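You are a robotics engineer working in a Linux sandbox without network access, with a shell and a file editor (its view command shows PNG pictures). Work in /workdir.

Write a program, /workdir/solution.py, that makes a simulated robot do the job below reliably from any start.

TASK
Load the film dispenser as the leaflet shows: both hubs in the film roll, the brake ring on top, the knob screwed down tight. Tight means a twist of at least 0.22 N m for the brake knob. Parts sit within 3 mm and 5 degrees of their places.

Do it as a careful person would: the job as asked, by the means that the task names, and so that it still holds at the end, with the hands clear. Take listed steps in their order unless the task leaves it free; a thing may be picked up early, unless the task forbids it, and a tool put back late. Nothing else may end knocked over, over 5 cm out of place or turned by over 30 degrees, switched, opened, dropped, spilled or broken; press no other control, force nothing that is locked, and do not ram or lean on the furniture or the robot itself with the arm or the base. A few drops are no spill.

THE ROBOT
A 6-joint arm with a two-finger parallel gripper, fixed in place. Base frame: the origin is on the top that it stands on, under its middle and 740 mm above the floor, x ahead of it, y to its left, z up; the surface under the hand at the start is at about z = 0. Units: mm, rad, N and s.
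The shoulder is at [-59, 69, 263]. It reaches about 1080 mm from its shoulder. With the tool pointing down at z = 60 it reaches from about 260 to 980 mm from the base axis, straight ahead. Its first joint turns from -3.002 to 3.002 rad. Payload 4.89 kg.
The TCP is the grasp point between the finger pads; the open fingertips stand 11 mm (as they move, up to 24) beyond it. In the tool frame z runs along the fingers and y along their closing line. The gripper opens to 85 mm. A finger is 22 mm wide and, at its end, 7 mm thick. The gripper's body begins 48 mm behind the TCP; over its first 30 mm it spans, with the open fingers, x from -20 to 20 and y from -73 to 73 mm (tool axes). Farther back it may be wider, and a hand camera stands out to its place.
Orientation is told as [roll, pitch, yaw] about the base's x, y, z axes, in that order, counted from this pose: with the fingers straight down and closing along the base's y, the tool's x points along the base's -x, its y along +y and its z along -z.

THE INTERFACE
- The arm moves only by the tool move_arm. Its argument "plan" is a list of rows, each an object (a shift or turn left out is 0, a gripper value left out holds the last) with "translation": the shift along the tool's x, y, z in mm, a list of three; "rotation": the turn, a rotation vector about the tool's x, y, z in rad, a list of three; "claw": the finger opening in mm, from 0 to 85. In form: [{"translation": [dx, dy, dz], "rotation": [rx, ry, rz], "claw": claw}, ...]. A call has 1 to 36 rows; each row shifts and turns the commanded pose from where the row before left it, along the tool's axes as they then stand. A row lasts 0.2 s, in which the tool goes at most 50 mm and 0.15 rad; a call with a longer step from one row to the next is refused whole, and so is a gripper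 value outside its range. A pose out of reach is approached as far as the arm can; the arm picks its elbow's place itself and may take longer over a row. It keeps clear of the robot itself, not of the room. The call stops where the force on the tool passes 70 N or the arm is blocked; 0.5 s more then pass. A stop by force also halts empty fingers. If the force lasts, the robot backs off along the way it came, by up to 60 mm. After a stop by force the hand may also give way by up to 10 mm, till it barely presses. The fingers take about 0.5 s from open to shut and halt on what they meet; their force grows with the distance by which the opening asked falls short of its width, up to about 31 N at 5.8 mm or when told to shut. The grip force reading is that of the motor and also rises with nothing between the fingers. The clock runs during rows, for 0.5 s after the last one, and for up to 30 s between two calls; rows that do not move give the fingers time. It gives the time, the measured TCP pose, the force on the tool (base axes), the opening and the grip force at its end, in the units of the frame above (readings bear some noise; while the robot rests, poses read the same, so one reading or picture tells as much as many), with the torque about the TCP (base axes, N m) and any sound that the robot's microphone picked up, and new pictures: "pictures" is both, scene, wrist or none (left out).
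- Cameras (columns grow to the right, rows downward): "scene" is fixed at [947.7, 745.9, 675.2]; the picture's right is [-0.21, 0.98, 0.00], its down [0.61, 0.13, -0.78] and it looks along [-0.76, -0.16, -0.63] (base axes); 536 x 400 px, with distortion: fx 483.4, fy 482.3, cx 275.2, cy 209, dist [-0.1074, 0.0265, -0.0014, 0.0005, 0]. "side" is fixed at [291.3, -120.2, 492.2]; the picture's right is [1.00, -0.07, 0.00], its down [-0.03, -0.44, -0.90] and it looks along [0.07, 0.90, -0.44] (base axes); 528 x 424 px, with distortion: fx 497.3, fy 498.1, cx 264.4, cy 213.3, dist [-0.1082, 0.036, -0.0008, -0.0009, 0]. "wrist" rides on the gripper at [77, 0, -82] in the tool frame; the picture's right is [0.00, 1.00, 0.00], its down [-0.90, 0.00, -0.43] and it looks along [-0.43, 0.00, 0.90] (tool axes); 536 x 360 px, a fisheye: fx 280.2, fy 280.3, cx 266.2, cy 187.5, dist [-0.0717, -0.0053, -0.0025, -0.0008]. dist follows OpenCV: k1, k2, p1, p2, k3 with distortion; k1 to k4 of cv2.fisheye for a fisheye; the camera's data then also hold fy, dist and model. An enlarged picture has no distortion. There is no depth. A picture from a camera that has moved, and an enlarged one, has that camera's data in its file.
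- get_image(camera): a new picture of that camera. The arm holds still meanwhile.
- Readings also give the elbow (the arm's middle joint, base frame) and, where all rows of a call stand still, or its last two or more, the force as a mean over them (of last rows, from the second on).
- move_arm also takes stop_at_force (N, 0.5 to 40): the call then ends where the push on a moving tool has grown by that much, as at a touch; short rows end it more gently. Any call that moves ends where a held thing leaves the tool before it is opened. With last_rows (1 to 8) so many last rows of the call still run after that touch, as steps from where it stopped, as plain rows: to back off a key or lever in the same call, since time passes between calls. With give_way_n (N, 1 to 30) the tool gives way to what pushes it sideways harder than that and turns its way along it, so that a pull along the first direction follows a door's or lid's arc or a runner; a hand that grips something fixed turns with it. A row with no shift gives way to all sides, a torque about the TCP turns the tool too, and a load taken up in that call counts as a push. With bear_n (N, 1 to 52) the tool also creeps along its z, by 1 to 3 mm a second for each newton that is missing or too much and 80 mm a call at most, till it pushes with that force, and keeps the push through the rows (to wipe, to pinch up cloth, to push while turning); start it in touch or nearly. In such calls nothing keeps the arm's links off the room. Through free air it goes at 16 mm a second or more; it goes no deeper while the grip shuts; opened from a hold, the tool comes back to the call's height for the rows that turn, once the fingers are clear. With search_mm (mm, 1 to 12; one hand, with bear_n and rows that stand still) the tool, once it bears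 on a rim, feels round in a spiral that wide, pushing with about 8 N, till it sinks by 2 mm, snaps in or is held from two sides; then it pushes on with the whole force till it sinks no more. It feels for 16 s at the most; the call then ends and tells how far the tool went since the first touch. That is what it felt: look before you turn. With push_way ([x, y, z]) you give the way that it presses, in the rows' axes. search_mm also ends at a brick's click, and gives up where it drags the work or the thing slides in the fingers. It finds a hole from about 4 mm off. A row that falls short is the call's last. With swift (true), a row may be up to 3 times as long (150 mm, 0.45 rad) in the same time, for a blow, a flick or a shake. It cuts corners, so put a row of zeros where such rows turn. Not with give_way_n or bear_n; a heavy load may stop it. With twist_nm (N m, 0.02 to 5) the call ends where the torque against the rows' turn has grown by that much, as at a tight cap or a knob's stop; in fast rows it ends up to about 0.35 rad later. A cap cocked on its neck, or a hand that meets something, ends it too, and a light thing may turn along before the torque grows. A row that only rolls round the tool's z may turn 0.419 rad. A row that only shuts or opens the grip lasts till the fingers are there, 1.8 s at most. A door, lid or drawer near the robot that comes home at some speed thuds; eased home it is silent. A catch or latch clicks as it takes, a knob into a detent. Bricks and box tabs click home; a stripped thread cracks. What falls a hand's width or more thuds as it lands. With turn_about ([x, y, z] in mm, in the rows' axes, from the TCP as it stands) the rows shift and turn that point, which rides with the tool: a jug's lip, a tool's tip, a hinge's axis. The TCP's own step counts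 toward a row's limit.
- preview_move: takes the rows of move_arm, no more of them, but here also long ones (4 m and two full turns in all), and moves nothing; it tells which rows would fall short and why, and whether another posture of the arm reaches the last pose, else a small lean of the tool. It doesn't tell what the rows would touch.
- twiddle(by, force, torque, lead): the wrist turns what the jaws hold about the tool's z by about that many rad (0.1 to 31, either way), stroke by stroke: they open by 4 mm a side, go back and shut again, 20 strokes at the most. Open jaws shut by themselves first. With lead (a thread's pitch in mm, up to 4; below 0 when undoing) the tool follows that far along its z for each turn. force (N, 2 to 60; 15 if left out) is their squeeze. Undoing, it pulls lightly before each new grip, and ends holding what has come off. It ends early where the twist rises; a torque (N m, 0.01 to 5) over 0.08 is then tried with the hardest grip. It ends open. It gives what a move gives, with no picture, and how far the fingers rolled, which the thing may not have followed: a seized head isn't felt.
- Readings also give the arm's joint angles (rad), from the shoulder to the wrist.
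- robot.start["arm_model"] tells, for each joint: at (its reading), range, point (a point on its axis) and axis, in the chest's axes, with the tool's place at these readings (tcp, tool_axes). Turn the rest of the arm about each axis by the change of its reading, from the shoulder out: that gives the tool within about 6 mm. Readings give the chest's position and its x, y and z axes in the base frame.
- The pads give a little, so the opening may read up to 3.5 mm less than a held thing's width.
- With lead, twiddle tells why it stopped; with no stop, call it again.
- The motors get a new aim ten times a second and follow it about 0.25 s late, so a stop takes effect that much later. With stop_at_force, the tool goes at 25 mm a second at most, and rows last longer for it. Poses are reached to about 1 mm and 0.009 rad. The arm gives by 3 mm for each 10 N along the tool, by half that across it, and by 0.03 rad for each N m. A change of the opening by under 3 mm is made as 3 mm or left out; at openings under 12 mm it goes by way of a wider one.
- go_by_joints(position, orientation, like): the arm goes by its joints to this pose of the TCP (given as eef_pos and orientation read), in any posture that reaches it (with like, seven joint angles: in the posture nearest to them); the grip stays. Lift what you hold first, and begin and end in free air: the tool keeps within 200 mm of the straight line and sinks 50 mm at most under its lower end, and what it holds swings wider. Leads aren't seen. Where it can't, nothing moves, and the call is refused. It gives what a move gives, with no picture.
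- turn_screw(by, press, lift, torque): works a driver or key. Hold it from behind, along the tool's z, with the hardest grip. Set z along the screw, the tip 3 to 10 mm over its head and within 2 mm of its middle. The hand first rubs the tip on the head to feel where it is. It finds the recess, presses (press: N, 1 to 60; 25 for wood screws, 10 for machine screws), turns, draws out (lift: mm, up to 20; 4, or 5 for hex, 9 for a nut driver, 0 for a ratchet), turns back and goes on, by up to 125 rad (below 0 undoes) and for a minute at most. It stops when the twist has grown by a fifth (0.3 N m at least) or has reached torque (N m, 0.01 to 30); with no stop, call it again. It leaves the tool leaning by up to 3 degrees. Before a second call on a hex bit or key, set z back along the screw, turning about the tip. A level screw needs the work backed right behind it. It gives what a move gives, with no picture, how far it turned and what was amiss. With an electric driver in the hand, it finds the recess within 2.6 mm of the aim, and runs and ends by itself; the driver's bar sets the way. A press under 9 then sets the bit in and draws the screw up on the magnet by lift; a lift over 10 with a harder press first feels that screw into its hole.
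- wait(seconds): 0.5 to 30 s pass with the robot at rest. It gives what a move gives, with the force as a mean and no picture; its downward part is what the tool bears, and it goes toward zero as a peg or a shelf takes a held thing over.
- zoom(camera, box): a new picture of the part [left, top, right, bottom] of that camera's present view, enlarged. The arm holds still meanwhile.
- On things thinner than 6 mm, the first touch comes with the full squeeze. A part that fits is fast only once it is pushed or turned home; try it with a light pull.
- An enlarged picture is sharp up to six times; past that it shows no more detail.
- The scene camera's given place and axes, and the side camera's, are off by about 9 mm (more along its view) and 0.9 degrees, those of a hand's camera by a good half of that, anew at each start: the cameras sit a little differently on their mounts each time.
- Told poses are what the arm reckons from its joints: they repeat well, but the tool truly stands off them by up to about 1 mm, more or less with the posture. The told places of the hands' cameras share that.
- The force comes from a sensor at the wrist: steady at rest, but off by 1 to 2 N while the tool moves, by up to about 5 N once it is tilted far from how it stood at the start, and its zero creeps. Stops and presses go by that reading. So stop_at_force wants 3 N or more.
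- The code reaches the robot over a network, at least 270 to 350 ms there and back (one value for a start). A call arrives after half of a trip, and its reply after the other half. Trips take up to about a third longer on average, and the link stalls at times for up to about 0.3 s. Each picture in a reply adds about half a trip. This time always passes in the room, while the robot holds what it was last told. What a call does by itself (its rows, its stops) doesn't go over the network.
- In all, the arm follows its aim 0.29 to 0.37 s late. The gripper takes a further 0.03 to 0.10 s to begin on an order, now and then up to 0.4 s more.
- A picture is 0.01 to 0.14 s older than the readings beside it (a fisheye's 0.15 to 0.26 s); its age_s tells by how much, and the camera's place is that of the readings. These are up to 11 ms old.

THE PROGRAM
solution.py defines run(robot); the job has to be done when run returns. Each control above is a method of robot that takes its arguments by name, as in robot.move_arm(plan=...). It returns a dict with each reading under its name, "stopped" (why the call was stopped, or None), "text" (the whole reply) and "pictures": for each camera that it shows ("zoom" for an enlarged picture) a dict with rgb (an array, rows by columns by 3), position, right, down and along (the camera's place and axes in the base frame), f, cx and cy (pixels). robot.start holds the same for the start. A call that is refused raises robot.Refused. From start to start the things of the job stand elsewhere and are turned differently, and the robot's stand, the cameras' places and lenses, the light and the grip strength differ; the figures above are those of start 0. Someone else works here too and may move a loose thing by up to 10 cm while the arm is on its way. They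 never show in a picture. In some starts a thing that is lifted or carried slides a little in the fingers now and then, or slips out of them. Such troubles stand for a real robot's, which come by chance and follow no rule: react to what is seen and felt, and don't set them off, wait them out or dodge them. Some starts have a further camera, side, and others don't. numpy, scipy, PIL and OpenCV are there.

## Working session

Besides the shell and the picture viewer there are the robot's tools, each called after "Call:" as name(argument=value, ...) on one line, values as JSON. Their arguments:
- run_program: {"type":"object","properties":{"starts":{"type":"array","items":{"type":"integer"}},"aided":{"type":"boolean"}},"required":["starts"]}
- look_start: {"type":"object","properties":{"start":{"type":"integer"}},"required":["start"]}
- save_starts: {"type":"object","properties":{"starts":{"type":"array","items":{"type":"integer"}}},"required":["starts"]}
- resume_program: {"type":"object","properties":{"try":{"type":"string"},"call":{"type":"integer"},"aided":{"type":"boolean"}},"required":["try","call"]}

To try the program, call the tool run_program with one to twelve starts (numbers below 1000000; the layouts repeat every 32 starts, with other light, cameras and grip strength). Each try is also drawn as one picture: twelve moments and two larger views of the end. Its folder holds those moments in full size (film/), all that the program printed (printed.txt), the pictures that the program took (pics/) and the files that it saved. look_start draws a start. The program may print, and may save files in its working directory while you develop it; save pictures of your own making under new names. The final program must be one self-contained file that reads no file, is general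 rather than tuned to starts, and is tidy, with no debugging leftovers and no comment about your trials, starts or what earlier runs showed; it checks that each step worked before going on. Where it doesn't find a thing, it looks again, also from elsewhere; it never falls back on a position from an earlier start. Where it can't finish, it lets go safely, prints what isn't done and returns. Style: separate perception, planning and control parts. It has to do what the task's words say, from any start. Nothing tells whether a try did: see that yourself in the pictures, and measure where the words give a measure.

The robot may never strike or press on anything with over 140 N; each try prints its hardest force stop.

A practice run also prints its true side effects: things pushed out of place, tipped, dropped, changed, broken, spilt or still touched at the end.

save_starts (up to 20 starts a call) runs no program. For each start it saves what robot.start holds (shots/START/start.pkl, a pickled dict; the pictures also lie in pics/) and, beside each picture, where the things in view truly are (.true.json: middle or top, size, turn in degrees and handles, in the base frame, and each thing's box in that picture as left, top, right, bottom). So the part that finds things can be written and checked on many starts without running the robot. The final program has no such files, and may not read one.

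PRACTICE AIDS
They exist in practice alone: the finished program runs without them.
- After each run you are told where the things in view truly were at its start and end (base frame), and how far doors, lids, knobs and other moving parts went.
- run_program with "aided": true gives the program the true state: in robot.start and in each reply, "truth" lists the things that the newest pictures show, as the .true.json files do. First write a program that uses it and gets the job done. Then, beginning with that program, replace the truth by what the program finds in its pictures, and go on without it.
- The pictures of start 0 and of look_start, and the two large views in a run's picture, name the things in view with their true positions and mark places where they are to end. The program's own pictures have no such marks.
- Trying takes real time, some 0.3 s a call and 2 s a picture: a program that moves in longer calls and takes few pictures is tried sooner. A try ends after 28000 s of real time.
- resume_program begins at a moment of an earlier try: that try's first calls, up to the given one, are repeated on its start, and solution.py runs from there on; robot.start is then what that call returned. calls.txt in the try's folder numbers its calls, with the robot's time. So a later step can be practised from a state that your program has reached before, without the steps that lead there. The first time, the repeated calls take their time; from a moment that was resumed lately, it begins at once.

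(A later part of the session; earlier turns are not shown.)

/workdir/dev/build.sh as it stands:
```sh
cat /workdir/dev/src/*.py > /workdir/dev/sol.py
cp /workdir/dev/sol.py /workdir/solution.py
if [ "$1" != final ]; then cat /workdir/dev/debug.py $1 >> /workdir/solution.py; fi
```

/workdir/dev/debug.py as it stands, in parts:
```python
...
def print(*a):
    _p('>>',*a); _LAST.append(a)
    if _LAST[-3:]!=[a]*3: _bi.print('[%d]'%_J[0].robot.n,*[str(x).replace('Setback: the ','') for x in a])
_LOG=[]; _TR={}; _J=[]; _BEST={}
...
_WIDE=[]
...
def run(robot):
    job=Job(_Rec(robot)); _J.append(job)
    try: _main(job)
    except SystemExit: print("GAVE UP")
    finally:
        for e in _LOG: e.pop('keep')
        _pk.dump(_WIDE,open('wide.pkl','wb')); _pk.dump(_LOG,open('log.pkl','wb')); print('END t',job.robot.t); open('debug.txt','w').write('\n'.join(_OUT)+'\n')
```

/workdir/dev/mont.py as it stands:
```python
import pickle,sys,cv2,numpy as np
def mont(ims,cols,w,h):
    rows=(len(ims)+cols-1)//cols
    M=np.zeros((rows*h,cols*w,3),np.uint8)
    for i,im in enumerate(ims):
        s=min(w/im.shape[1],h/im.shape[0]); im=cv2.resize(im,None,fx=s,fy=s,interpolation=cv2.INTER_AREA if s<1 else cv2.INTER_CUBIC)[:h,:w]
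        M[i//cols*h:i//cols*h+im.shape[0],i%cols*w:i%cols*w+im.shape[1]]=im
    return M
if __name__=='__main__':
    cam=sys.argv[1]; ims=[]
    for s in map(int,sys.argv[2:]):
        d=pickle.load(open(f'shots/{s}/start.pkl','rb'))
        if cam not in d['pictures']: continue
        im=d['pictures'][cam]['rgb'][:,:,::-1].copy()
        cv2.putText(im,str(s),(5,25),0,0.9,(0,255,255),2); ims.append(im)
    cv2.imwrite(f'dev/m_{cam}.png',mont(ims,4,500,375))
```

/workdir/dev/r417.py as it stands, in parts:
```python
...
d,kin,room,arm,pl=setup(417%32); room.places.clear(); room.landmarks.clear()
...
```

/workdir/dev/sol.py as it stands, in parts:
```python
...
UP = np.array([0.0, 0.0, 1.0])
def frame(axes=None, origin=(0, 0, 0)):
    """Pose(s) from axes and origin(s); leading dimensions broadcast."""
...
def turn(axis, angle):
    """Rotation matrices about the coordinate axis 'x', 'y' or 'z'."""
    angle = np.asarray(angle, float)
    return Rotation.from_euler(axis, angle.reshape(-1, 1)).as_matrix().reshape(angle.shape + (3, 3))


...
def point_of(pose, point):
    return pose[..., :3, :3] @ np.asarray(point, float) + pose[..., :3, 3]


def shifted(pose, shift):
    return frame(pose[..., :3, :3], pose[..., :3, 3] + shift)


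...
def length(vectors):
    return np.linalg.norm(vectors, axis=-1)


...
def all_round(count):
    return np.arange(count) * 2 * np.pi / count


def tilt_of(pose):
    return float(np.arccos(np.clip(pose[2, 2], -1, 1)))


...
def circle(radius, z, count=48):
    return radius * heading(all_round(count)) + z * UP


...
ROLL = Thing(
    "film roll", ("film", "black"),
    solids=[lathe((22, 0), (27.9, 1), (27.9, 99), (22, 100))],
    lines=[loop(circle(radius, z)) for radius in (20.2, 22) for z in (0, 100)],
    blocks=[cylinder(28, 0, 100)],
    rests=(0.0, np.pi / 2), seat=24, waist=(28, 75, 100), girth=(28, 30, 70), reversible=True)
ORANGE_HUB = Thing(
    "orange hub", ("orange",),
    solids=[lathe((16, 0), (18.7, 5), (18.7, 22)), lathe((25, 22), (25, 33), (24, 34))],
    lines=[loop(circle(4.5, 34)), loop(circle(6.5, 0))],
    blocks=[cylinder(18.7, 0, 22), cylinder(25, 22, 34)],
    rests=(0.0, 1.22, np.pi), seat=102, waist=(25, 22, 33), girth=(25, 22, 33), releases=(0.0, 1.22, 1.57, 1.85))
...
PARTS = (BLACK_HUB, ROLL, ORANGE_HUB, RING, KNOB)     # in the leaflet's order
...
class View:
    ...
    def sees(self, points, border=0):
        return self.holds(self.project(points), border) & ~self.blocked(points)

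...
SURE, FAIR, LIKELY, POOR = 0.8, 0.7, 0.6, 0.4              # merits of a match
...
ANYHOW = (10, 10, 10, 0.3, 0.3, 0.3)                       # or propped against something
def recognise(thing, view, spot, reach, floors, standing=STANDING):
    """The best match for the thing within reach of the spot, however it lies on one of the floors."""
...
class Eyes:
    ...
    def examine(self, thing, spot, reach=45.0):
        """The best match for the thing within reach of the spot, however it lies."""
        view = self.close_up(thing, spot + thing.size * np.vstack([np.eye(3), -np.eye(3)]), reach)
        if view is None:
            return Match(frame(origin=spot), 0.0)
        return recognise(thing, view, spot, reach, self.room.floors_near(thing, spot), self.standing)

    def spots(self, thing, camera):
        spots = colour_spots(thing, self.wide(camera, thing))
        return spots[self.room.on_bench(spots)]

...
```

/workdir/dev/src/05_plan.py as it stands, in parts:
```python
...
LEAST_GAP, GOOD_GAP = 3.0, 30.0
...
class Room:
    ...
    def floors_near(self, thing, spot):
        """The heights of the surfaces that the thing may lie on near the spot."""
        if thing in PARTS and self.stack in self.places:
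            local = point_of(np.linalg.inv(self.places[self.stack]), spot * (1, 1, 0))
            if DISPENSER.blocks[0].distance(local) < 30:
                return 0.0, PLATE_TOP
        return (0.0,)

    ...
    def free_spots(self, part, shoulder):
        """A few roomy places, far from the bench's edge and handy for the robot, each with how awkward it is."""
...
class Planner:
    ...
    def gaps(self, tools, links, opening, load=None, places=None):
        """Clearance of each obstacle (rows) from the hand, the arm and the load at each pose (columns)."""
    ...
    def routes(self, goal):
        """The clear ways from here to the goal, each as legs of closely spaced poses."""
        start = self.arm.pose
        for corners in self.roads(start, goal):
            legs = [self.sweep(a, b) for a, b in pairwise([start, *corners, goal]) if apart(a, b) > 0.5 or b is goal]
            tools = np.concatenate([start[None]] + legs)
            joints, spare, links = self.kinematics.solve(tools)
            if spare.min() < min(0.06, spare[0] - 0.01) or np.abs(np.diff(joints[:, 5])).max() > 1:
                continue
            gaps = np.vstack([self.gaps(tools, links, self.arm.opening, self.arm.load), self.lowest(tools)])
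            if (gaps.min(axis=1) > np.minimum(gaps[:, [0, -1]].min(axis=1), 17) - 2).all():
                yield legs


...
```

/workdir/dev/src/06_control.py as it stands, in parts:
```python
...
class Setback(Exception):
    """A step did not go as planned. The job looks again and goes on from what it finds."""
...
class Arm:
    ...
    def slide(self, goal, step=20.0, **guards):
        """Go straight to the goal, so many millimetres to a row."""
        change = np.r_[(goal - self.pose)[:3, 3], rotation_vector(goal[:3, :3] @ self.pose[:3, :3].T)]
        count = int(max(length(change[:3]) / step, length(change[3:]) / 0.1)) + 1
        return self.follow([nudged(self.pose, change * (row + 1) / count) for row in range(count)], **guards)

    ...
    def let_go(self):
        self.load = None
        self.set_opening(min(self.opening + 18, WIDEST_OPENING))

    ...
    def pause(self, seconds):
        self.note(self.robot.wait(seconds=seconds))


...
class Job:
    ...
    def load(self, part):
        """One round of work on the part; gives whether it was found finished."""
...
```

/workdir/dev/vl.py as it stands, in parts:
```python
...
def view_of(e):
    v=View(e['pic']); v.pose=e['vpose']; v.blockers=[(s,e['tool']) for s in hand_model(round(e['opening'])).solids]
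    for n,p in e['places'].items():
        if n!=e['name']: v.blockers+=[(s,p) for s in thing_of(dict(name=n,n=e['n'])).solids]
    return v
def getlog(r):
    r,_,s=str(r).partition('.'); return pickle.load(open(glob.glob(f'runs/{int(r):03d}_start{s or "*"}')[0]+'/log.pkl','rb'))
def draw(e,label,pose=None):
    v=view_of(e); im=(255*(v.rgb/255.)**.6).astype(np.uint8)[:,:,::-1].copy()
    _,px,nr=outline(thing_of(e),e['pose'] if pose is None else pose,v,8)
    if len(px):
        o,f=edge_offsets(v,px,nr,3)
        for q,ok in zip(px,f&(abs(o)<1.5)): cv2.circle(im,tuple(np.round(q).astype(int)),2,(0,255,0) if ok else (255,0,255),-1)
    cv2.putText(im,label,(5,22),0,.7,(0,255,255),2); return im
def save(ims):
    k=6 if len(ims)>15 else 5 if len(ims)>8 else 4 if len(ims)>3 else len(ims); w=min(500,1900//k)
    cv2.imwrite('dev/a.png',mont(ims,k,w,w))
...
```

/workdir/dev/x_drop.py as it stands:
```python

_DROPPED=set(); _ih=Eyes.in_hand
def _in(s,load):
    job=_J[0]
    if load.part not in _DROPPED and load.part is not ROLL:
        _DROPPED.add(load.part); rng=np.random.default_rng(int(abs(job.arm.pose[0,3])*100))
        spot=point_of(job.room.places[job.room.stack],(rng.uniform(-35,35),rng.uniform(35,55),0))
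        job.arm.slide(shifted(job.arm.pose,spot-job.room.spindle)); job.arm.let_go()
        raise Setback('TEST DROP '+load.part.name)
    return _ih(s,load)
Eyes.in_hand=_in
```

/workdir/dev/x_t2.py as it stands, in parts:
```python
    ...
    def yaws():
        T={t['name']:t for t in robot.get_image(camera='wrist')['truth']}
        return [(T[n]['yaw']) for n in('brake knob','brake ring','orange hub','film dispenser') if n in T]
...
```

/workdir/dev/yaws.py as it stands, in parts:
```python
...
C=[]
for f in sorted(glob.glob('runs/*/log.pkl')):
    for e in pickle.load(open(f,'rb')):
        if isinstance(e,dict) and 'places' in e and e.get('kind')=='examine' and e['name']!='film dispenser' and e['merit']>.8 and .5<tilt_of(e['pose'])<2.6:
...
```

```bash
cd /workdir && export OMP_NUM_THREADS=1 OPENBLAS_NUM_THREADS=1; python - <<'E'
import sys; sys.path.insert(0,'dev'); from sub import sub
sub(5,'''        """The clear ways from here to the goal, each as legs of closely spaced poses."""
        start = self.arm.pose
''','''        """The clear ways from here to the goal, the narrow ones last, each as legs of closely spaced poses."""
        start, narrow = self.arm.pose, []
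''')
sub(5,'''            if (gaps.min(axis=1) > np.minimum(gaps[:, [0, -1]].min(axis=1), 17) - 2).all():
                yield legs
''','''            closest = gaps[gaps < gaps[:, [0, -1]].min(axis=1, keepdims=True) - 2].min(initial=np.inf)
            if closest > GOOD_GAP / 2:
                yield legs
            elif closest > 2 * LEAST_GAP:
                narrow.append(legs)
        yield from narrow
''')
s=open('dev/debug.py').read()
s=s.replace("_pk.dump(_WIDE,open('wide.pkl','wb')); _pk.dump(_LOG,open('log.pkl','wb'));","_pk.dump(_WIDE[:55],open('wide.pkl','wb')); [_pk.dump(_LOG[i:i+30],open('log_%02d.pkl'%(i//30),'wb')) for i in range(0,len(_LOG),30)];")
open('dev/debug.py','w').write(s)
s=open('dev/vl.py').read()
s=s.replace("return pickle.load(open(glob.glob(f'runs/{int(r):03d}_start{s or \"*\"}')[0]+'/log.pkl','rb'))","return logs(glob.glob(f'runs/{int(r):03d}_start{s or \"*\"}')[0])\ndef logs(d): return [e for f in sorted(glob.glob(d+'/log*.pkl')) for e in pickle.load(open(f,'rb')) if isinstance(e,dict) and 'places' in e]")
open('dev/vl.py','w').write(s)
s=open('dev/x_drop.py').read()
s=s.replace(" and load.part is not ROLL","")
s=s.replace("        job.arm.slide(shifted(","        if load.part is ROLL: spot=next(job.room.free_spots(ROLL,job.planner.kinematics.shoulder))[0]; job.arm.slide(shifted(job.arm.pose,spot-job.room.spindle)); job.arm.slide(shifted(job.arm.pose,-140*UP)@frame(turn('y',0.7))); job.arm.let_go(); job.arm.pause(2); raise Setback('TEST DROP roll')\n        job.arm.slide(shifted(",1)
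open('dev/x_drop.py','w').write(s)
E
python dev/r417.py | grep route; grep -n "logs" dev/vl.py | cut -c1-80; cat dev/ok.py | head -20; bash dev/build.sh dev/x_drop.py
```

```text
route True
route True
11:    r,_,s=str(r).partition('.'); return logs(glob.glob(f'runs/{int(r):03d}_st
12:def logs(d): return [e for f in sorted(glob.glob(d+'/log*.pkl')) for e in pic
import sys,glob,re
for d in sorted(sum([glob.glob(f'/workdir/runs/{int(r):03d}_*') for r in sys.argv[1:]],[])):
    t=open(d+'/debug.txt').read()
    m=[float(x) for x in re.findall(r'(?:confirm|on_spindle|in_hand) [a-z ]+ log \d+ m ([\d.]+) \[',t)]
    print(d[-16:],'min merit',sorted(m)[:3],'leaflet',re.findall(r'leaflet ([\d.]+)',t),'calib',t.count(' calibrate '),'locate',t.count('LOCATE'))
```

Call:
run_program(starts=[518,922,531,417,303,114], aided=true)

```text
start 518: the program ran to its end; ended at 1399 s after 699 calls; force stops 0; side effects: none; picture: runs/027_start518/film.png
truly, at the start (base frame, mm): film dispenser middle [211.0, -527.0, 80.0], turned 59.0 degrees; black hub middle [270.0, -325.0, 16.0], turned 149.0 degrees; stretch film roll middle [235.0, -799.0, 50.0], turned -34.0 degrees; orange hub middle [57.0, -698.0, 17.0], turned 42.0 degrees; brake ring middle [293.0, -236.0, 5.0], turned -107.0 degrees; brake knob middle [263.0, -148.0, 13.0], turned -105.0 degrees
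truly, at the end (base frame, mm): film dispenser middle [212.0, -526.0, 80.0], turned 60.0 degrees; black hub middle [237.0, -541.0, 30.0], turned -165.0 degrees; stretch film roll middle [237.0, -541.0, 74.0], turned 35.0 degrees; orange hub middle [237.0, -541.0, 119.0], turned -72.0 degrees; brake ring middle [236.0, -540.0, 141.0], turned -109.0 degrees; brake knob middle [236.0, -540.0, 158.0], turned -33.0 degrees; leaflet middle [476.0, -482.0, 133.0], turned -96.0 degrees
[51] black hub was not where it had been seen.
[62] black hub left the fingers.
[89] Setback: TEST DROP black hub.
[173] Setback: TEST DROP roll.
[257] Setback: TEST DROP orange hub.
[324] orange hub left the fingers.
[420] brake ring left the fingers.
[441] brake ring left the fingers.
[468] Setback: TEST DROP brake ring.
[497] fingers could not get round the brake ring.
[565] Setback: TEST DROP brake knob.
[610] brake knob left the fingers.
[658] brake knob left the fingers.
[699] The dispenser is loaded and its knob is tight.
[699] END t 1397.8

start 922: the program ran to its end; ended at 964 s after 479 calls; force stops 0; side effects: none; picture: runs/027_start922/film.png
truly, at the start (base frame, mm): film dispenser middle [512.0, 573.0, 80.0], turned 48.0 degrees; black hub middle [346.0, 772.0, 16.0], turned 109.0 degrees; stretch film roll middle [573.0, 729.0, 50.0], turned -132.0 degrees; orange hub middle [423.0, 893.0, 17.0], turned -148.0 degrees; brake ring middle [76.0, 482.0, 5.0], turned -142.0 degrees; brake knob middle [263.0, 740.0, 13.0], turned -42.0 degrees; leaflet middle [83.0, 827.0, 133.0], turned 58.0 degrees
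truly, at the end (base frame, mm): film dispenser middle [513.0, 573.0, 80.0], turned 45.0 degrees; black hub middle [533.0, 553.0, 30.0], turned 70.0 degrees; stretch film roll middle [533.0, 553.0, 74.0], turned 169.0 degrees; orange hub middle [533.0, 553.0, 119.0], turned -108.0 degrees; brake ring middle [533.0, 553.0, 141.0], turned 64.0 degrees; brake knob middle [533.0, 553.0, 158.0], turned 146.0 degrees
[57] Setback: TEST DROP black hub.
[118] Setback: TEST DROP roll.
[222] Setback: TEST DROP orange hub.
[291] orange hub was not where it had been seen.
[338] Setback: TEST DROP brake ring.
[394] Setback: TEST DROP brake knob.
[479] The dispenser is loaded and its knob is tight.
[479] END t 962.3

start 531: the program ran to its end; ended at 1164 s after 584 calls; force stops 0; side effects: none; picture: runs/027_start531/film.png
truly, at the start (base frame, mm): film dispenser middle [615.0, 28.0, 80.0], turned -99.0 degrees; black hub middle [415.0, -129.0, 16.0], turned 128.0 degrees; stretch film roll middle [607.0, -104.0, 50.0], turned 162.0 degrees; orange hub middle [845.0, 6.0, 17.0], turned 140.0 degrees; brake ring middle [330.0, -254.0, 5.0], turned -46.0 degrees; brake knob middle [299.0, -174.0, 13.0], turned 165.0 degrees; leaflet middle [302.0, 216.0, 133.0], turned 2.0 degrees
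truly, at the end (base frame, mm): film dispenser middle [613.0, 28.0, 80.0], turned -99.0 degrees; black hub middle [585.0, 32.0, 30.0], turned -44.0 degrees; stretch film roll middle [585.0, 32.0, 74.0], turned 19.0 degrees; orange hub middle [585.0, 33.0, 119.0], turned 107.0 degrees; brake ring middle [585.0, 33.0, 141.0], turned 14.0 degrees; brake knob middle [585.0, 32.0, 158.0], turned 0.0 degrees; leaflet middle [302.0, 216.0, 133.0], turned 2.0 degrees
[69] Setback: TEST DROP black hub.
[156] Setback: TEST DROP roll.
[181] film roll left the fingers.
[261] Setback: TEST DROP orange hub.
[305] orange hub left the fingers.
[406] Setback: TEST DROP brake ring.
[430] fingers could not get round the brake ring.
[472] brake knob left the fingers.
[500] Setback: TEST DROP brake knob.
[584] The dispenser is loaded and its knob is tight.
[584] END t 1163.0

start 417: the program ran to its end; ended at 1213 s after 618 calls; force stops 0; side effects: none; picture: runs/027_start417/film.png
truly, at the start (base frame, mm): film dispenser middle [318.0, -270.0, 80.0], turned 165.0 degrees; black hub middle [67.0, -521.0, 16.0], turned 157.0 degrees; stretch film roll middle [244.0, -717.0, 50.0], turned -59.0 degrees; orange hub middle [118.0, -733.0, 17.0], turned -175.0 degrees; brake ring middle [114.0, -344.0, 5.0], turned 161.0 degrees; brake knob middle [109.0, -413.0, 13.0], turned 178.0 degrees
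truly, at the end (base frame, mm): film dispenser middle [317.0, -267.0, 80.0], turned 167.0 degrees; black hub middle [323.0, -240.0, 30.0], turned -175.0 degrees; stretch film roll middle [323.0, -239.0, 74.0], turned 98.0 degrees; orange hub middle [323.0, -240.0, 119.0], turned -132.0 degrees; brake ring middle [323.0, -240.0, 141.0], turned 112.0 degrees; brake knob middle [323.0, -240.0, 158.0], turned 34.0 degrees; leaflet middle [508.0, -391.0, 133.0], turned -91.0 degrees
[58] Setback: TEST DROP black hub.
[119] film roll was not where it had been seen.
[139] Setback: TEST DROP roll.
[162] film roll left the fingers.
[227] film roll left the fingers.
[309] Setback: TEST DROP orange hub.
[334] fingers could not get round the orange hub.
[335] fingers could not get round the orange hub.
[441] Setback: TEST DROP brake ring.
[465] fingers could not get round the brake ring.
[512] Setback: TEST DROP brake knob.
[577] brake knob left the fingers.
[618] The dispenser is loaded and its knob is tight.
[618] END t 1212.1

start 303: the program ran to its end; ended at 626 s after 417 calls; force stops 0; side effects: none; picture: runs/027_start303/film.png
truly, at the start (base frame, mm): film dispenser middle [470.0, -239.0, 80.0], turned -3.0 degrees; black hub middle [397.0, -67.0, 16.0], turned 35.0 degrees; stretch film roll middle [593.0, -365.0, 50.0], turned -114.0 degrees; orange hub middle [693.0, -301.0, 17.0], turned -130.0 degrees; brake ring middle [578.0, -68.0, 5.0], turned 157.0 degrees; brake knob middle [251.0, -233.0, 13.0], turned 97.0 degrees; leaflet middle [773.0, 5.0, 133.0], turned -42.0 degrees
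truly, at the end (base frame, mm): film dispenser middle [470.0, -239.0, 80.0], turned -3.0 degrees; black hub middle [469.0, -266.0, 30.0], turned -137.0 degrees; stretch film roll middle [470.0, -266.0, 74.0], turned -86.0 degrees; orange hub middle [470.0, -224.0, 133.0], turned -157.0 degrees; brake ring middle [578.0, -68.0, 5.0], turned 157.0 degrees; brake knob middle [251.0, -233.0, 13.0], turned 97.0 degrees; leaflet middle [773.0, 5.0, 133.0], turned -42.0 degrees
[57] Setback: TEST DROP black hub.
[87] fingers could not get round the black hub.
[141] Setback: TEST DROP roll.
[229] Setback: TEST DROP orange hub.
[293] orange hub is nowhere to be seen.
[355] orange hub is nowhere to be seen.
[417] Not done: orange hub, brake ring, brake knob.
[417] END t 625.2

start 114: the program ran to its end; ended at 813 s after 505 calls; force stops 0; side effects: none; picture: runs/027_start114/film.png
truly, at the start (base frame, mm): film dispenser middle [344.0, 826.0, 80.0], turned 41.0 degrees; black hub middle [336.0, 516.0, 16.0], turned -34.0 degrees; stretch film roll middle [445.0, 596.0, 50.0], turned -28.0 degrees; orange hub middle [470.0, 749.0, 17.0], turned 180.0 degrees; brake ring middle [130.0, 585.0, 5.0], turned -58.0 degrees; brake knob middle [282.0, 715.0, 13.0], turned -45.0 degrees
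truly, at the end (base frame, mm): film dispenser middle [344.0, 826.0, 80.0], turned 41.0 degrees; black hub middle [362.0, 805.0, 30.0], turned 21.0 degrees; stretch film roll middle [362.0, 804.0, 74.0], turned -18.0 degrees; orange hub middle [330.0, 838.0, 118.0], turned 94.0 degrees; brake ring middle [130.0, 585.0, 5.0], turned -58.0 degrees; brake knob middle [282.0, 715.0, 13.0], turned -45.0 degrees; leaflet middle [89.0, 852.0, 133.0], turned 45.0 degrees
[81] Setback: TEST DROP black hub.
[131] black hub left the fingers.
[222] black hub was not where it had been seen.
[274] Setback: TEST DROP roll.
[363] Setback: TEST DROP orange hub.
[410] orange hub is nowhere to be seen.
[458] orange hub is nowhere to be seen.
[505] Not done: orange hub, brake ring, brake knob.
[505] END t 810.1
```

```bash
cd /workdir && for s in 303 114; do awk '/TEST DROP orange/,0' runs/027_start$s/debug.txt | grep -v '^#' | head -14 | cut -c1-150; done; python - <<'E'
import sys,re; sys.path.insert(0,'dev')
from vl import *
ims=[]
for s in(303,114):
    t=open(f'runs/027_start{s}/debug.txt').read().split('TEST DROP orange')[1]
    L=getlog(f'27.{s}')
    for i in [int(x) for x in re.findall(r'examine orange hub log (\d+)',t)][:7:2]: ims.append(draw(L[i],f'{s}:{i} {L[i]["merit"]:.2f}'))
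save(ims)
E
```

```text
>> Setback: TEST DROP orange hub.
INSPECT_SPINDLE orange hub
 confirm film dispenser log 58 m 0.78 [ 469.9 -265.7 -0.1] t0.1 moved [ 0.5 0.5 -0.1] ERR [1. 0.8 0.3] tilt 0 0.2s
 on_spindle orange hub log 60 m 0.25 None true [470.0, -224.0, 133.0] tilt 45 0.4s
LOCATE orange hub
spots wrist 14 [[538.0, -124.0, 16.0]]
 examine orange hub log 61 m 0.55 None true [470.0, -224.0, 133.0] tilt 45 0.5s
spots wrist 15 [[544.0, -178.0, 16.0]]
 examine orange hub log 62 m 0.42 None true [470.0, -224.0, 133.0] tilt 45 0.7s
 examine orange hub log 63 m 0.60 None true [470.0, -224.0, 133.0] tilt 45 0.6s
spots scene 16 [[634.0, -304.0, 16.0]]
spots wrist 17 [[436.0, -118.0, 16.0]]
 examine orange hub log 64 m 0.58 None true [470.0, -224.0, 133.0] tilt 45 0.6s
 examine orange hub log 65 m 0.29 None true [470.0, -224.0, 133.0] tilt 45 0.8s
>> Setback: TEST DROP orange hub.
INSPECT_SPINDLE orange hub
 confirm film dispenser log 94 m 0.73 [361.8 805.6 -0.2] t0.1 moved [ 0.5 0.1 -0.2] ERR [-0.1 0.5 0.2] tilt 0 0.2s
 on_spindle orange hub log 96 m 0.36 None true [330.0, 838.0, 118.0] tilt 3 0.5s
LOCATE orange hub
spots wrist 26 []
spots wrist 27 []
 examine orange hub log 97 m 0.00 None true [330.0, 838.0, 118.0] tilt 3 0.7s
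spots scene 28 []
spots side 29 []
spots wrist 30 []
 examine orange hub log 98 m 0.06 None true [330.0, 838.0, 118.0] tilt 3 0.9s
spots wrist 31 []
 examine orange hub log 99 m 0.13 None true [330.0, 838.0, 118.0] tilt 3 1.0s
```

View /workdir/dev/a.png

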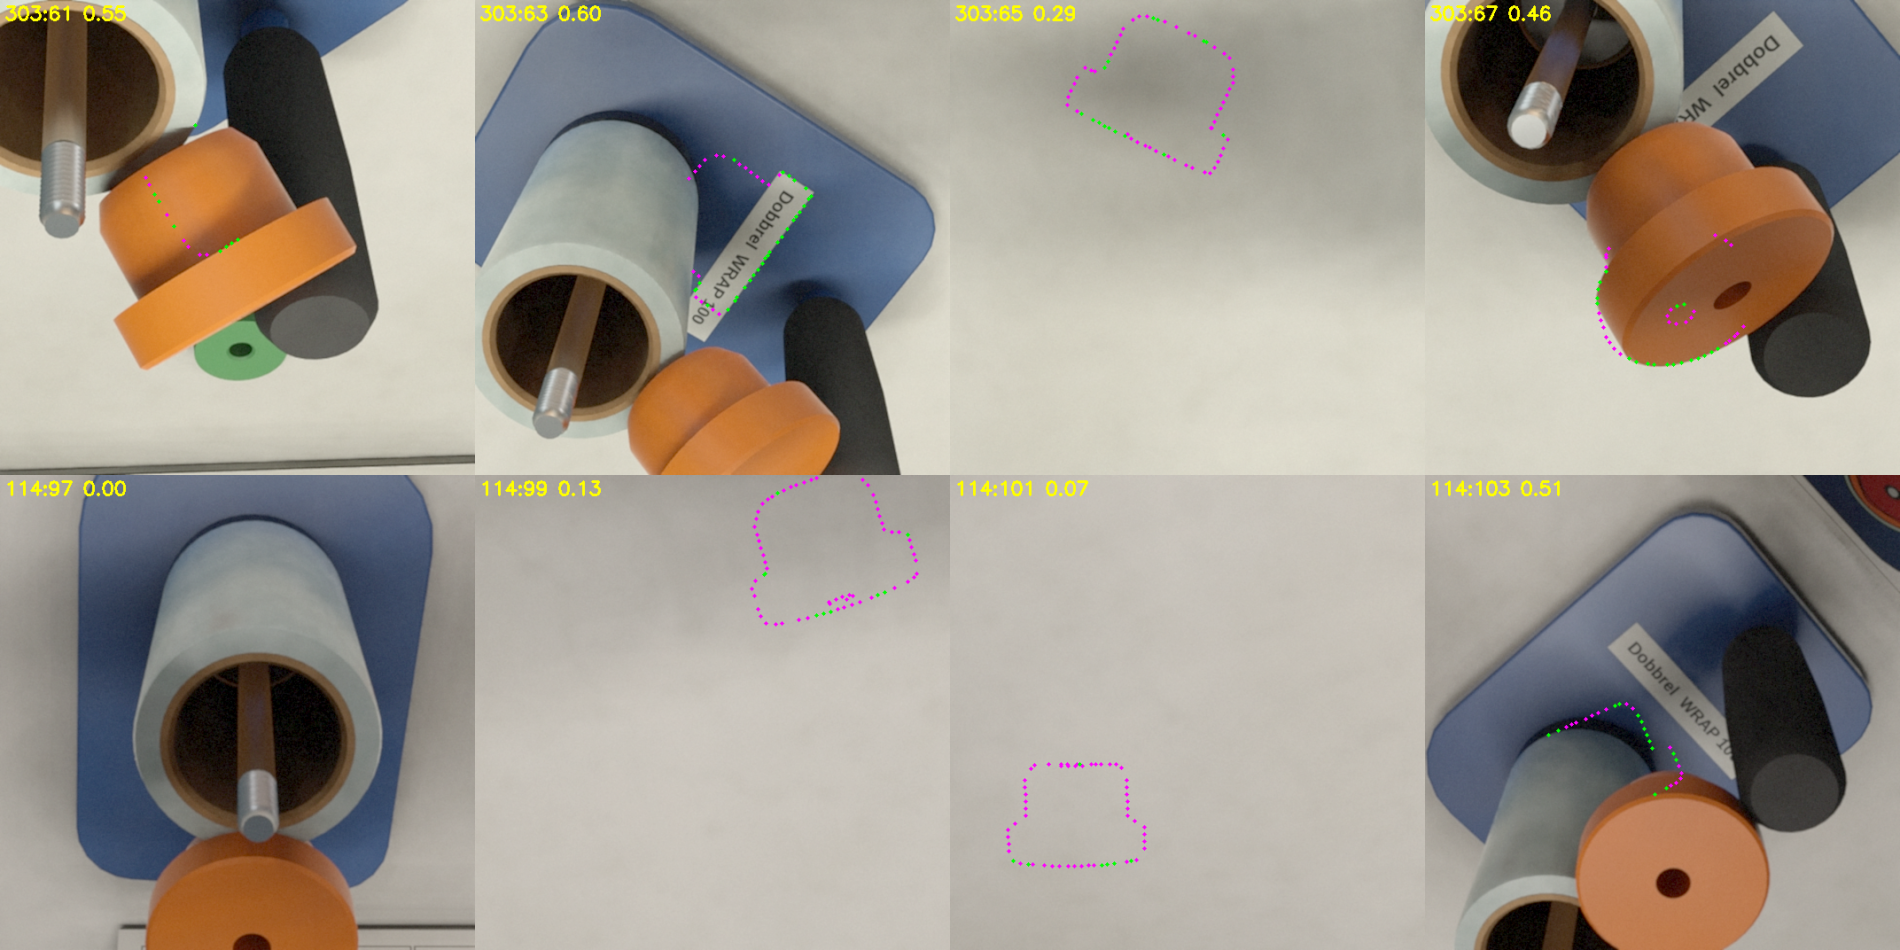

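```bash
cd /workdir && export OMP_NUM_THREADS=1 OPENBLAS_NUM_THREADS=1; python - <<'E'
s=open('dev/yaws.py').read()
s=s.replace("glob.glob('runs/*/log.pkl')","glob.glob('runs/027*')").replace("pickle.load(open(f,'rb')):","logs(f):")
open('dev/yaws.py','w').write(s)
E
timeout 570 python dev/yaws.py | sort -k2
```

```text
22
027_start114 black hub 119 m0.81 ['5 (0.9s)', '5 (0.9s)', '5 (1.2s)']
027_start518 black hub 119 m0.85 ['5 (0.3s)', '5 (0.3s)', '5 (0.3s)']
027_start114 black hub 119 m0.88 ['5 (0.9s)', '5 (1.0s)', '5 (1.2s)']
027_start417 brake knob 135 m0.82 ['5 (1.6s)', '5 (1.9s)', '5 (2.5s)']
027_start417 brake knob 90 m0.81 ['5 (1.9s)', '5 (2.4s)', '5 (3.0s)']
027_start531 brake knob 90 m0.85 ['5 (0.9s)', '5 (1.0s)', '5 (1.2s)']
027_start922 brake knob 90 m0.87 ['5 (1.9s)', '5 (2.3s)', '5 (2.5s)']
027_start518 brake knob 90 m0.95 ['5 (0.9s)', '5 (1.0s)', '5 (1.2s)']
027_start518 brake knob 90 m0.97 ['5 (2.0s)', '5 (2.4s)', '5 (3.0s)']
027_start531 film roll 89 m0.81 ['3 (0.4s)', '5 (0.4s)', '5 (0.3s)']
027_start922 film roll 90 m0.81 ['3 (0.7s)', '5 (0.5s)', '5 (0.5s)']
027_start531 film roll 90 m0.82 ['2 (0.7s)', '4 (0.7s)', '5 (0.5s)']
027_start518 film roll 90 m0.87 ['3 (0.6s)', '4 (0.6s)', '5 (0.5s)']
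027_start114 film roll 90 m0.87 ['4 (0.4s)', '5 (0.3s)', '5 (0.4s)']
027_start417 film roll 90 m0.95 ['4 (0.5s)', '5 (0.4s)', '5 (0.4s)']
027_start518 orange hub 69 m0.96 ['5 (0.4s)', '5 (0.4s)', '5 (0.4s)']
027_start922 orange hub 70 m0.86 ['5 (0.4s)', '5 (0.4s)', '5 (0.4s)']
027_start518 orange hub 70 m0.90 ['5 (0.3s)', '5 (0.3s)', '5 (0.4s)']
027_start417 orange hub 70 m0.90 ['5 (0.4s)', '5 (0.4s)', '5 (0.4s)']
027_start518 orange hub 70 m0.91 ['5 (0.4s)', '5 (0.4s)', '5 (0.4s)']
027_start531 orange hub 70 m0.96 ['5 (0.4s)', '5 (0.4s)', '5 (0.4s)']
027_start531 orange hub 70 m0.97 ['5 (0.4s)', '5 (0.4s)', '5 (0.4s)']
```

```bash
cd /workdir && export OMP_NUM_THREADS=1 OPENBLAS_NUM_THREADS=1; python - <<'E'
import sys; sys.path.insert(0,'dev'); from sub import sub
sub(3,'''    for tilt in tilts:
        lying = 0 < tilt < np.pi
''','''    yaws = all_round(max(16, round(2 * np.pi * thing.size / 9)))      # its ends move 9 mm at most from one to the next
    for tilt in tilts:
        lying = 0 < tilt < np.pi
''')
sub(3,'product(all_round(16) if lying else [0.0], spins)','product(yaws if lying else [0.0], spins)')
sub(2,'''THREAD_PITCH = 1.25
''','''PERCH = (0, 40, 125)         # where a fallen part can catch between the roll and the handle
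THREAD_PITCH = 1.25
''')
sub(4,'''    def examine(self, thing, spot, reach=45.0):
        """The best match for the thing within reach of the spot, however it lies."""
''','''    def examine(self, thing, spot, reach=45.0, perched=False):
        """The best match for the thing within reach of the spot, however it lies or is perched."""
''')
sub(4,'''        return recognise(thing, view, spot, reach, self.room.floors_near(thing, spot), self.standing)
''','''        if perched:
            return recognise(thing, view, spot, reach, spot[2] + np.arange(-50, 11, 15), ANYHOW)
        return recognise(thing, view, spot, reach, self.room.floors_near(thing, spot), self.standing)
''')
sub(4,'''        """The best match for the thing from here, at a patch of its colour or at a hinted spot."""
''','''        """The best match for the thing from here: at a patch of its colour, at a hinted spot, or on the perch."""
''')
sub(4,'''            if best.merit > FAIR:
                break
        return best

    def on_spindle''','''            if best.merit > FAIR:
                return best
        if self.room.stack in self.room.places and ROLL in PARTS[:self.room.loaded]:
            best = max(best, self.examine(thing, point_of(self.room.places[self.room.stack], PERCH), 35, perched=True))
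        return best

    def on_spindle''')
E
cat > dev/perch.py <<'E'
import sys,re,time; sys.path.insert(0,'dev')
from vl import *
for s in(303,114):
    t=open(f'runs/027_start{s}/debug.txt').read().split('TEST DROP orange')[1]
    L=getlog(f'27.{s}'); n=0
    for i in [int(x) for x in re.findall(r' log (\d+)',t)]:
        e=L[i]; e['name']='orange hub'; v=view_of(e); T=np.array(e['truth']['orange hub']['centre'])
        if v.sees(T+circle(22,0)).mean()<.7 or n>7: continue
        n+=1; spot=point_of(e['places']['film dispenser'],PERCH); t0=time.time()
        r=recognise(ORANGE_HUB,v,spot,35,spot[2]+np.arange(-50,11,15),ANYHOW)
        print(s,i,round(r.merit,2),(point_of(r.pose,(0,0,17))-T).round(1),round(np.degrees(tilt_of(r.pose))),round(time.time()-t0,1))
E
bash dev/build.sh; python dev/perch.py
```

```text
303 58 0.86 [ 0.4  0.9 -0.3] 44 2.0
303 60 0.86 [0.2 0.6 0.4] 44 2.3
303 61 0.86 [0.1 0.5 0.7] 45 3.1
303 62 0.98 [0.2 0.8 0.9] 45 2.8
303 64 0.79 [-0.3  1.2 -0.5] 44 2.3
303 66 0.95 [0.3 0.3 1.1] 45 3.0
303 67 0.96 [0.3 0.3 1.1] 45 3.1
303 72 0.9 [-0.3 -0.3  0.2] 46 2.5
114 94 0.86 [0.2 0.2 1. ] 2 0.3
114 102 0.95 [0.3 0.1 0.9] 3 0.3
114 103 0.92 [0.2 0.  1.3] 3 0.3
114 105 0.96 [ 2.3  1.1 -0.6] 3 0.3
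114 107 0.95 [-0.3  0.1  1.2] 3 0.4
114 109 0.85 [ 0.8  1.1 -0.6] 4 0.3
114 112 0.94 [0.6 0.9 0.3] 3 0.3
114 119 0.95 [ 0.3 -0.1  0.9] 2 0.3
```

```bash
cd /workdir && python - <<'E'
import sys; sys.path.insert(0,'dev'); from sub import sub
sub(4,'''    def examine(self, thing, spot, reach=45.0, perched=False):
''','''    def examine(self, thing, spot, reach=45.0):
''')
sub(4,'''        if perched:
            return recognise(thing, view, spot, reach, spot[2] + np.arange(-50, 11, 15), ANYHOW)
''','''        if any(length(spot - perch) < 45 for perch in self.room.perches()):
            return recognise(thing, view, spot, reach, PERCH[2] + np.arange(-50, 11, 15), ANYHOW)
''')
sub(4,'''*hints, *spots[1:3]):''','''*hints, *spots[1:3], *self.room.perches()):''')
sub(4,'''                return best
        if self.room.stack in self.room.places and ROLL in PARTS[:self.room.loaded]:
            best = max(best, self.examine(thing, point_of(self.room.places[self.room.stack], PERCH), 35, perched=True))
        return best
''','''                break
        return best
''')
sub(5,'''    def clearance(self, points, part):''','''    def perches(self):
        """The places high above the bench where a part may have caught."""
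        if self.stack in self.places and ROLL in PARTS[:self.loaded]:
            return [point_of(self.places[self.stack], PERCH)]
        return []

    def clearance(self, points, part):''')
E
bash dev/build.sh dev/x_drop.py; awk 'length>120' dev/sol.py; for s in 518 922 531 417; do echo == $s; grep -E '^(>>|DRAW|pick)|examine.*\] t|thud' runs/027_start$s/debug.txt | awk '/could not get round|DRAW/{print p2; print p; print; getline; print} {p2=p; p=$0}' | cut -c1-110; done | head -50
```

```text
                rocking = 10 * abs(way @ pose[:3, 2])      # a part on its side rolls across its axis, but rocks along it
== 518
 examine brake ring log 110 m 0.57 None true [180.0, -540.0, 19.0] tilt 0 0.6s
 examine brake ring log 111 m 0.97 [ 179.5 -540.4 14.4] t0.0 ERR [-0.5 -0.4 0.4] tilt 0 0.1s
DRAW_CLEAR brake ring
 examine brake ring log 114 m 0.94 [ 161.9 -548.3 14.1] t0.0 ERR [-0.1 -0.3 0.1] tilt 0 0.1s
 examine brake ring log 111 m 0.97 [ 179.5 -540.4 14.4] t0.0 ERR [-0.5 -0.4 0.4] tilt 0 0.1s
 examine brake ring log 114 m 0.94 [ 161.9 -548.3 14.1] t0.0 ERR [-0.1 -0.3 0.1] tilt 0 0.1s
>> Setback: the fingers could not get round the brake ring.
pick lean -0.38 roll -2.5 w 36 op 58.0 release None
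== 922
== 531
>> Setback: TEST DROP brake ring.
 examine brake ring log 100 m 0.83 [635.3 24.2 14.4] t0.0 ERR [0.3 0.2 0.4] tilt 0 0.7s
DRAW_CLEAR brake ring
 examine brake ring log 102 m 0.93 [635. -22.5 14.9] t0.0 ERR [ 0. -1.5 0.9] tilt 0 0.1s
 examine brake ring log 100 m 0.83 [635.3 24.2 14.4] t0.0 ERR [0.3 0.2 0.4] tilt 0 0.7s
 examine brake ring log 102 m 0.93 [635. -22.5 14.9] t0.0 ERR [ 0. -1.5 0.9] tilt 0 0.1s
>> Setback: the fingers could not get round the brake ring.
pick lean 0.30 roll 1.2 w 36 op 58.0 release None
== 417
>> Setback: TEST DROP orange hub.
 examine orange hub log 88 m 0.88 [ 381.9 -349. 33.4] t179.7 ERR [-0.1 -0.1 -0.6] tilt 180 0.5s
DRAW_CLEAR orange hub
 examine orange hub log 91 m 0.80 [ 379.1 -352.3 33.3] t179.4 ERR [ 1. 0.5 -0.7] tilt 180 1.2s
 examine orange hub log 88 m 0.88 [ 381.9 -349. 33.4] t179.7 ERR [-0.1 -0.1 -0.6] tilt 180 0.5s
 examine orange hub log 91 m 0.80 [ 379.1 -352.3 33.3] t179.4 ERR [ 1. 0.5 -0.7] tilt 180 1.2s
>> Setback: the fingers could not get round the orange hub.
>> Setback: the fingers could not get round the orange hub.
 examine orange hub log 91 m 0.80 [ 379.1 -352.3 33.3] t179.4 ERR [ 1. 0.5 -0.7] tilt 180 1.2s
>> Setback: the fingers could not get round the orange hub.
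DRAW_CLEAR orange hub
 examine orange hub log 93 m 0.81 [ 367.6 -366.6 33.6] t178.7 ERR [-0.4 0.1 -0.4] tilt 180 0.5s
>> Setback: the fingers could not get round the orange hub.
 examine orange hub log 93 m 0.81 [ 367.6 -366.6 33.6] t178.7 ERR [-0.4 0.1 -0.4] tilt 180 0.5s
>> Setback: the fingers could not get round the orange hub.
pick lean -0.14 roll -1.0 w 50 op 72.0 release 1.85
>> Setback: TEST DROP brake ring.
 examine brake ring log 113 m 0.88 [ 280.1 -272.7 14.2] t0.0 ERR [-0.9 0.3 0.2] tilt 0 0.1s
DRAW_CLEAR brake ring
 examine brake ring log 115 m 0.97 [ 266. -287. 14.4] t0.0 ERR [-1. 1. 0.4] tilt 0 0.1s
 examine brake ring log 113 m 0.88 [ 280.1 -272.7 14.2] t0.0 ERR [-0.9 0.3 0.2] tilt 0 0.1s
 examine brake ring log 115 m 0.97 [ 266. -287. 14.4] t0.0 ERR [-1. 1. 0.4] tilt 0 0.1s
>> Setback: the fingers could not get round the brake ring.
pick lean -0.30 roll -1.7 w 36 op 58.0 release None
```

Call:
run_program(starts=[303,114,707,720,430,228], aided=true)

```text
start 303: the program ran to its end; ended at 1516 s after 740 calls; force stops 0; side effects: none; picture: runs/028_start303/film.png
truly, at the start (base frame, mm): film dispenser middle [470.0, -239.0, 80.0], turned -3.0 degrees; black hub middle [397.0, -67.0, 16.0], turned 35.0 degrees; stretch film roll middle [593.0, -365.0, 50.0], turned -114.0 degrees; orange hub middle [693.0, -301.0, 17.0], turned -130.0 degrees; brake ring middle [578.0, -68.0, 5.0], turned 157.0 degrees; brake knob middle [251.0, -233.0, 13.0], turned 97.0 degrees; leaflet middle [773.0, 5.0, 133.0], turned -42.0 degrees
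truly, at the end (base frame, mm): film dispenser middle [480.0, -337.0, 80.0], turned -5.0 degrees; black hub middle [477.0, -365.0, 30.0], turned 45.0 degrees; stretch film roll middle [477.0, -365.0, 74.0], turned -82.0 degrees; orange hub middle [477.0, -365.0, 119.0], turned -157.0 degrees; brake ring middle [477.0, -364.0, 141.0], turned 132.0 degrees; brake knob middle [477.0, -364.0, 158.0], turned -156.0 degrees
[65] film dispenser was not where it had been seen.
[72] Setback: TEST DROP black hub.
[110] black hub was not where it had been seen.
[134] black hub was not where it had been seen.
[382] Setback: TEST DROP roll.
[462] Setback: TEST DROP orange hub.
[562] Setback: TEST DROP brake ring.
[587] fingers could not get round the brake ring.
[634] Setback: TEST DROP brake knob.
[740] The dispenser is loaded and its knob is tight.
[740] END t 1514.8

start 114: the program ran to its end; ended at 967 s after 569 calls; force stops 0; side effects: none; picture: runs/028_start114/film.png
truly, at the start (base frame, mm): film dispenser middle [344.0, 826.0, 80.0], turned 41.0 degrees; black hub middle [336.0, 516.0, 16.0], turned -34.0 degrees; stretch film roll middle [445.0, 596.0, 50.0], turned -28.0 degrees; orange hub middle [470.0, 749.0, 17.0], turned 180.0 degrees; brake ring middle [130.0, 585.0, 5.0], turned -58.0 degrees; brake knob middle [282.0, 715.0, 13.0], turned -45.0 degrees
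truly, at the end (base frame, mm): film dispenser middle [344.0, 826.0, 80.0], turned 41.0 degrees; black hub middle [361.0, 805.0, 30.0], turned -36.0 degrees; stretch film roll middle [361.0, 805.0, 74.0], turned 94.0 degrees; orange hub middle [361.0, 806.0, 119.0], turned 3.0 degrees; brake ring middle [356.0, 858.0, 19.0], turned 143.0 degrees; brake knob middle [282.0, 715.0, 13.0], turned -45.0 degrees; leaflet middle [88.0, 852.0, 133.0], turned 45.0 degrees
[83] black hub left the fingers.
[107] black hub left the fingers.
[133] Setback: TEST DROP black hub.
[155] black hub left the fingers.
[208] film roll left the fingers.
[246] film roll left the fingers.
[330] Setback: TEST DROP roll.
[413] Setback: TEST DROP orange hub.
[490] Setback: TEST DROP brake ring.
[501] fingers could not get round the brake ring.
[503] fingers could not get round the brake ring.
[569] Not done: brake ring, brake knob.
[569] END t 813.7

start 707: the program ran to its end; ended at 3023 s after 1879 calls; force stops 0; side effects: film hub top on the floor; picture: runs/028_start707/film.png
truly, at the start (base frame, mm): film dispenser middle [939.0, 84.0, 80.0], turned -146.0 degrees; black hub middle [502.0, 184.0, 16.0], turned -27.0 degrees; stretch film roll middle [868.0, 366.0, 50.0], turned -33.0 degrees; orange hub middle [788.0, 154.0, 17.0], turned 138.0 degrees; brake ring middle [638.0, 207.0, 5.0], turned -67.0 degrees; brake knob middle [800.0, 256.0, 13.0], turned 84.0 degrees
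truly, at the end (base frame, mm): film dispenser middle [939.0, 84.0, 80.0], turned -146.0 degrees; black hub middle [923.0, 108.0, 30.0], turned -97.0 degrees; stretch film roll middle [923.0, 108.0, 74.0], turned -174.0 degrees; brake ring middle [638.0, 207.0, 5.0], turned -67.0 degrees; brake knob middle [800.0, 256.0, 13.0], turned 84.0 degrees
[45] black hub was not where it had been seen.
[62] Setback: TEST DROP black hub.
[117] film roll left the fingers.
[144] film roll left the fingers.
[199] orange hub left the fingers.
[226] Setback: TEST DROP orange hub.
[314] orange hub was not where it had been seen.
[362] orange hub was not where it had been seen.
[1879] Not done: orange hub, brake ring, brake knob.
[1879] END t 3020.5

start 720: the program ran to its end; ended at 983 s after 464 calls; force stops 0; side effects: none; picture: runs/028_start720/film.png
truly, at the start (base frame, mm): film dispenser middle [822.0, 255.0, 80.0], turned 164.0 degrees; black hub middle [602.0, 278.0, 16.0], turned 134.0 degrees; stretch film roll middle [1046.0, 193.0, 50.0], turned -109.0 degrees; orange hub middle [672.0, 92.0, 17.0], turned -23.0 degrees; brake ring middle [584.0, 142.0, 5.0], turned 93.0 degrees; brake knob middle [472.0, 329.0, 13.0], turned -119.0 degrees
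truly, at the end (base frame, mm): film dispenser middle [821.0, 257.0, 80.0], turned 165.0 degrees; black hub middle [828.0, 284.0, 30.0], turned -39.0 degrees; stretch film roll middle [828.0, 284.0, 74.0], turned -166.0 degrees; orange hub middle [828.0, 284.0, 119.0], turned -63.0 degrees; brake ring middle [828.0, 284.0, 141.0], turned 77.0 degrees; brake knob middle [828.0, 284.0, 158.0], turned -56.0 degrees; leaflet middle [840.0, 515.0, 133.0], turned -14.0 degrees
[57] Setback: TEST DROP black hub.
[118] Setback: TEST DROP roll.
[200] Setback: TEST DROP orange hub.
[300] Setback: TEST DROP brake ring.
[324] fingers could not get round the brake ring.
[372] Setback: TEST DROP brake knob.
[464] The dispenser is loaded and its knob is tight.
[464] END t 981.6

start 430: the program ran to its end; ended at 1716 s after 915 calls; force stops 0; side effects: none; picture: runs/028_start430/film.png
truly, at the start (base frame, mm): film dispenser middle [877.0, 328.0, 80.0], turned -65.0 degrees; black hub middle [641.0, 125.0, 16.0], turned -27.0 degrees; stretch film roll middle [1029.0, 155.0, 50.0], turned 22.0 degrees; orange hub middle [842.0, 184.0, 17.0], turned 120.0 degrees; brake ring middle [755.0, 171.0, 5.0], turned -47.0 degrees; brake knob middle [458.0, 304.0, 13.0], turned 153.0 degrees
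truly, at the end (base frame, mm): film dispenser middle [875.0, 327.0, 80.0], turned -66.0 degrees; black hub middle [850.0, 316.0, 30.0], turned 32.0 degrees; stretch film roll middle [849.0, 316.0, 74.0], turned -72.0 degrees; orange hub middle [849.0, 316.0, 119.0], turned 42.0 degrees; brake ring middle [849.0, 316.0, 141.0], turned 73.0 degrees; brake knob middle [850.0, 316.0, 158.0], turned -22.0 degrees; leaflet middle [769.0, 581.0, 133.0], turned 0.0 degrees
[75] Setback: TEST DROP black hub.
[136] Setback: TEST DROP roll.
[157] film roll left the fingers.
[201] film roll left the fingers.
[296] orange hub was not where it had been seen.
[312] Setback: TEST DROP orange hub.
[327] orange hub was not where it had been seen.
[328] fingers could not get round the orange hub.
[342] fingers could not get round the orange hub.
[401] orange hub left the fingers.
[503] Setback: TEST DROP brake ring.
[527] fingers could not get round the brake ring.
[528] fingers could not get round the brake ring.
[610] brake knob left the fingers.
[633] brake knob left the fingers.
[759] Setback: TEST DROP brake knob.
[826] brake knob left the fingers.
[915] The dispenser is loaded and its knob is tight.
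[915] END t 1714.9

start 228: the program ran to its end; ended at 1146 s after 540 calls; force stops 0; side effects: none; picture: runs/028_start228/film.png
truly, at the start (base frame, mm): film dispenser middle [185.0, 507.0, 80.0], turned 54.0 degrees; black hub middle [332.0, 725.0, 16.0], turned -99.0 degrees; stretch film roll middle [493.0, 667.0, 50.0], turned -17.0 degrees; orange hub middle [488.0, 841.0, 17.0], turned -120.0 degrees; brake ring middle [381.0, 823.0, 5.0], turned -127.0 degrees; brake knob middle [356.0, 541.0, 13.0], turned -166.0 degrees
truly, at the end (base frame, mm): film dispenser middle [184.0, 504.0, 80.0], turned 51.0 degrees; black hub middle [206.0, 486.0, 30.0], turned -129.0 degrees; stretch film roll middle [206.0, 486.0, 74.0], turned 58.0 degrees; orange hub middle [206.0, 486.0, 119.0], turned 177.0 degrees; brake ring middle [206.0, 487.0, 141.0], turned -161.0 degrees; brake knob middle [206.0, 487.0, 158.0], turned 162.0 degrees
[57] Setback: TEST DROP black hub.
[81] fingers could not get round the black hub.
[133] Setback: TEST DROP roll.
[213] Setback: TEST DROP orange hub.
[237] fingers could not get round the orange hub.
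[305] Setback: TEST DROP brake ring.
[330] fingers could not get round the brake ring.
[377] Setback: TEST DROP brake knob.
[448] fingers could not get round the brake knob.
[449] fingers could not get round the brake knob.
[540] The dispenser is loaded and its knob is tight.
[540] END t 1145.1
```

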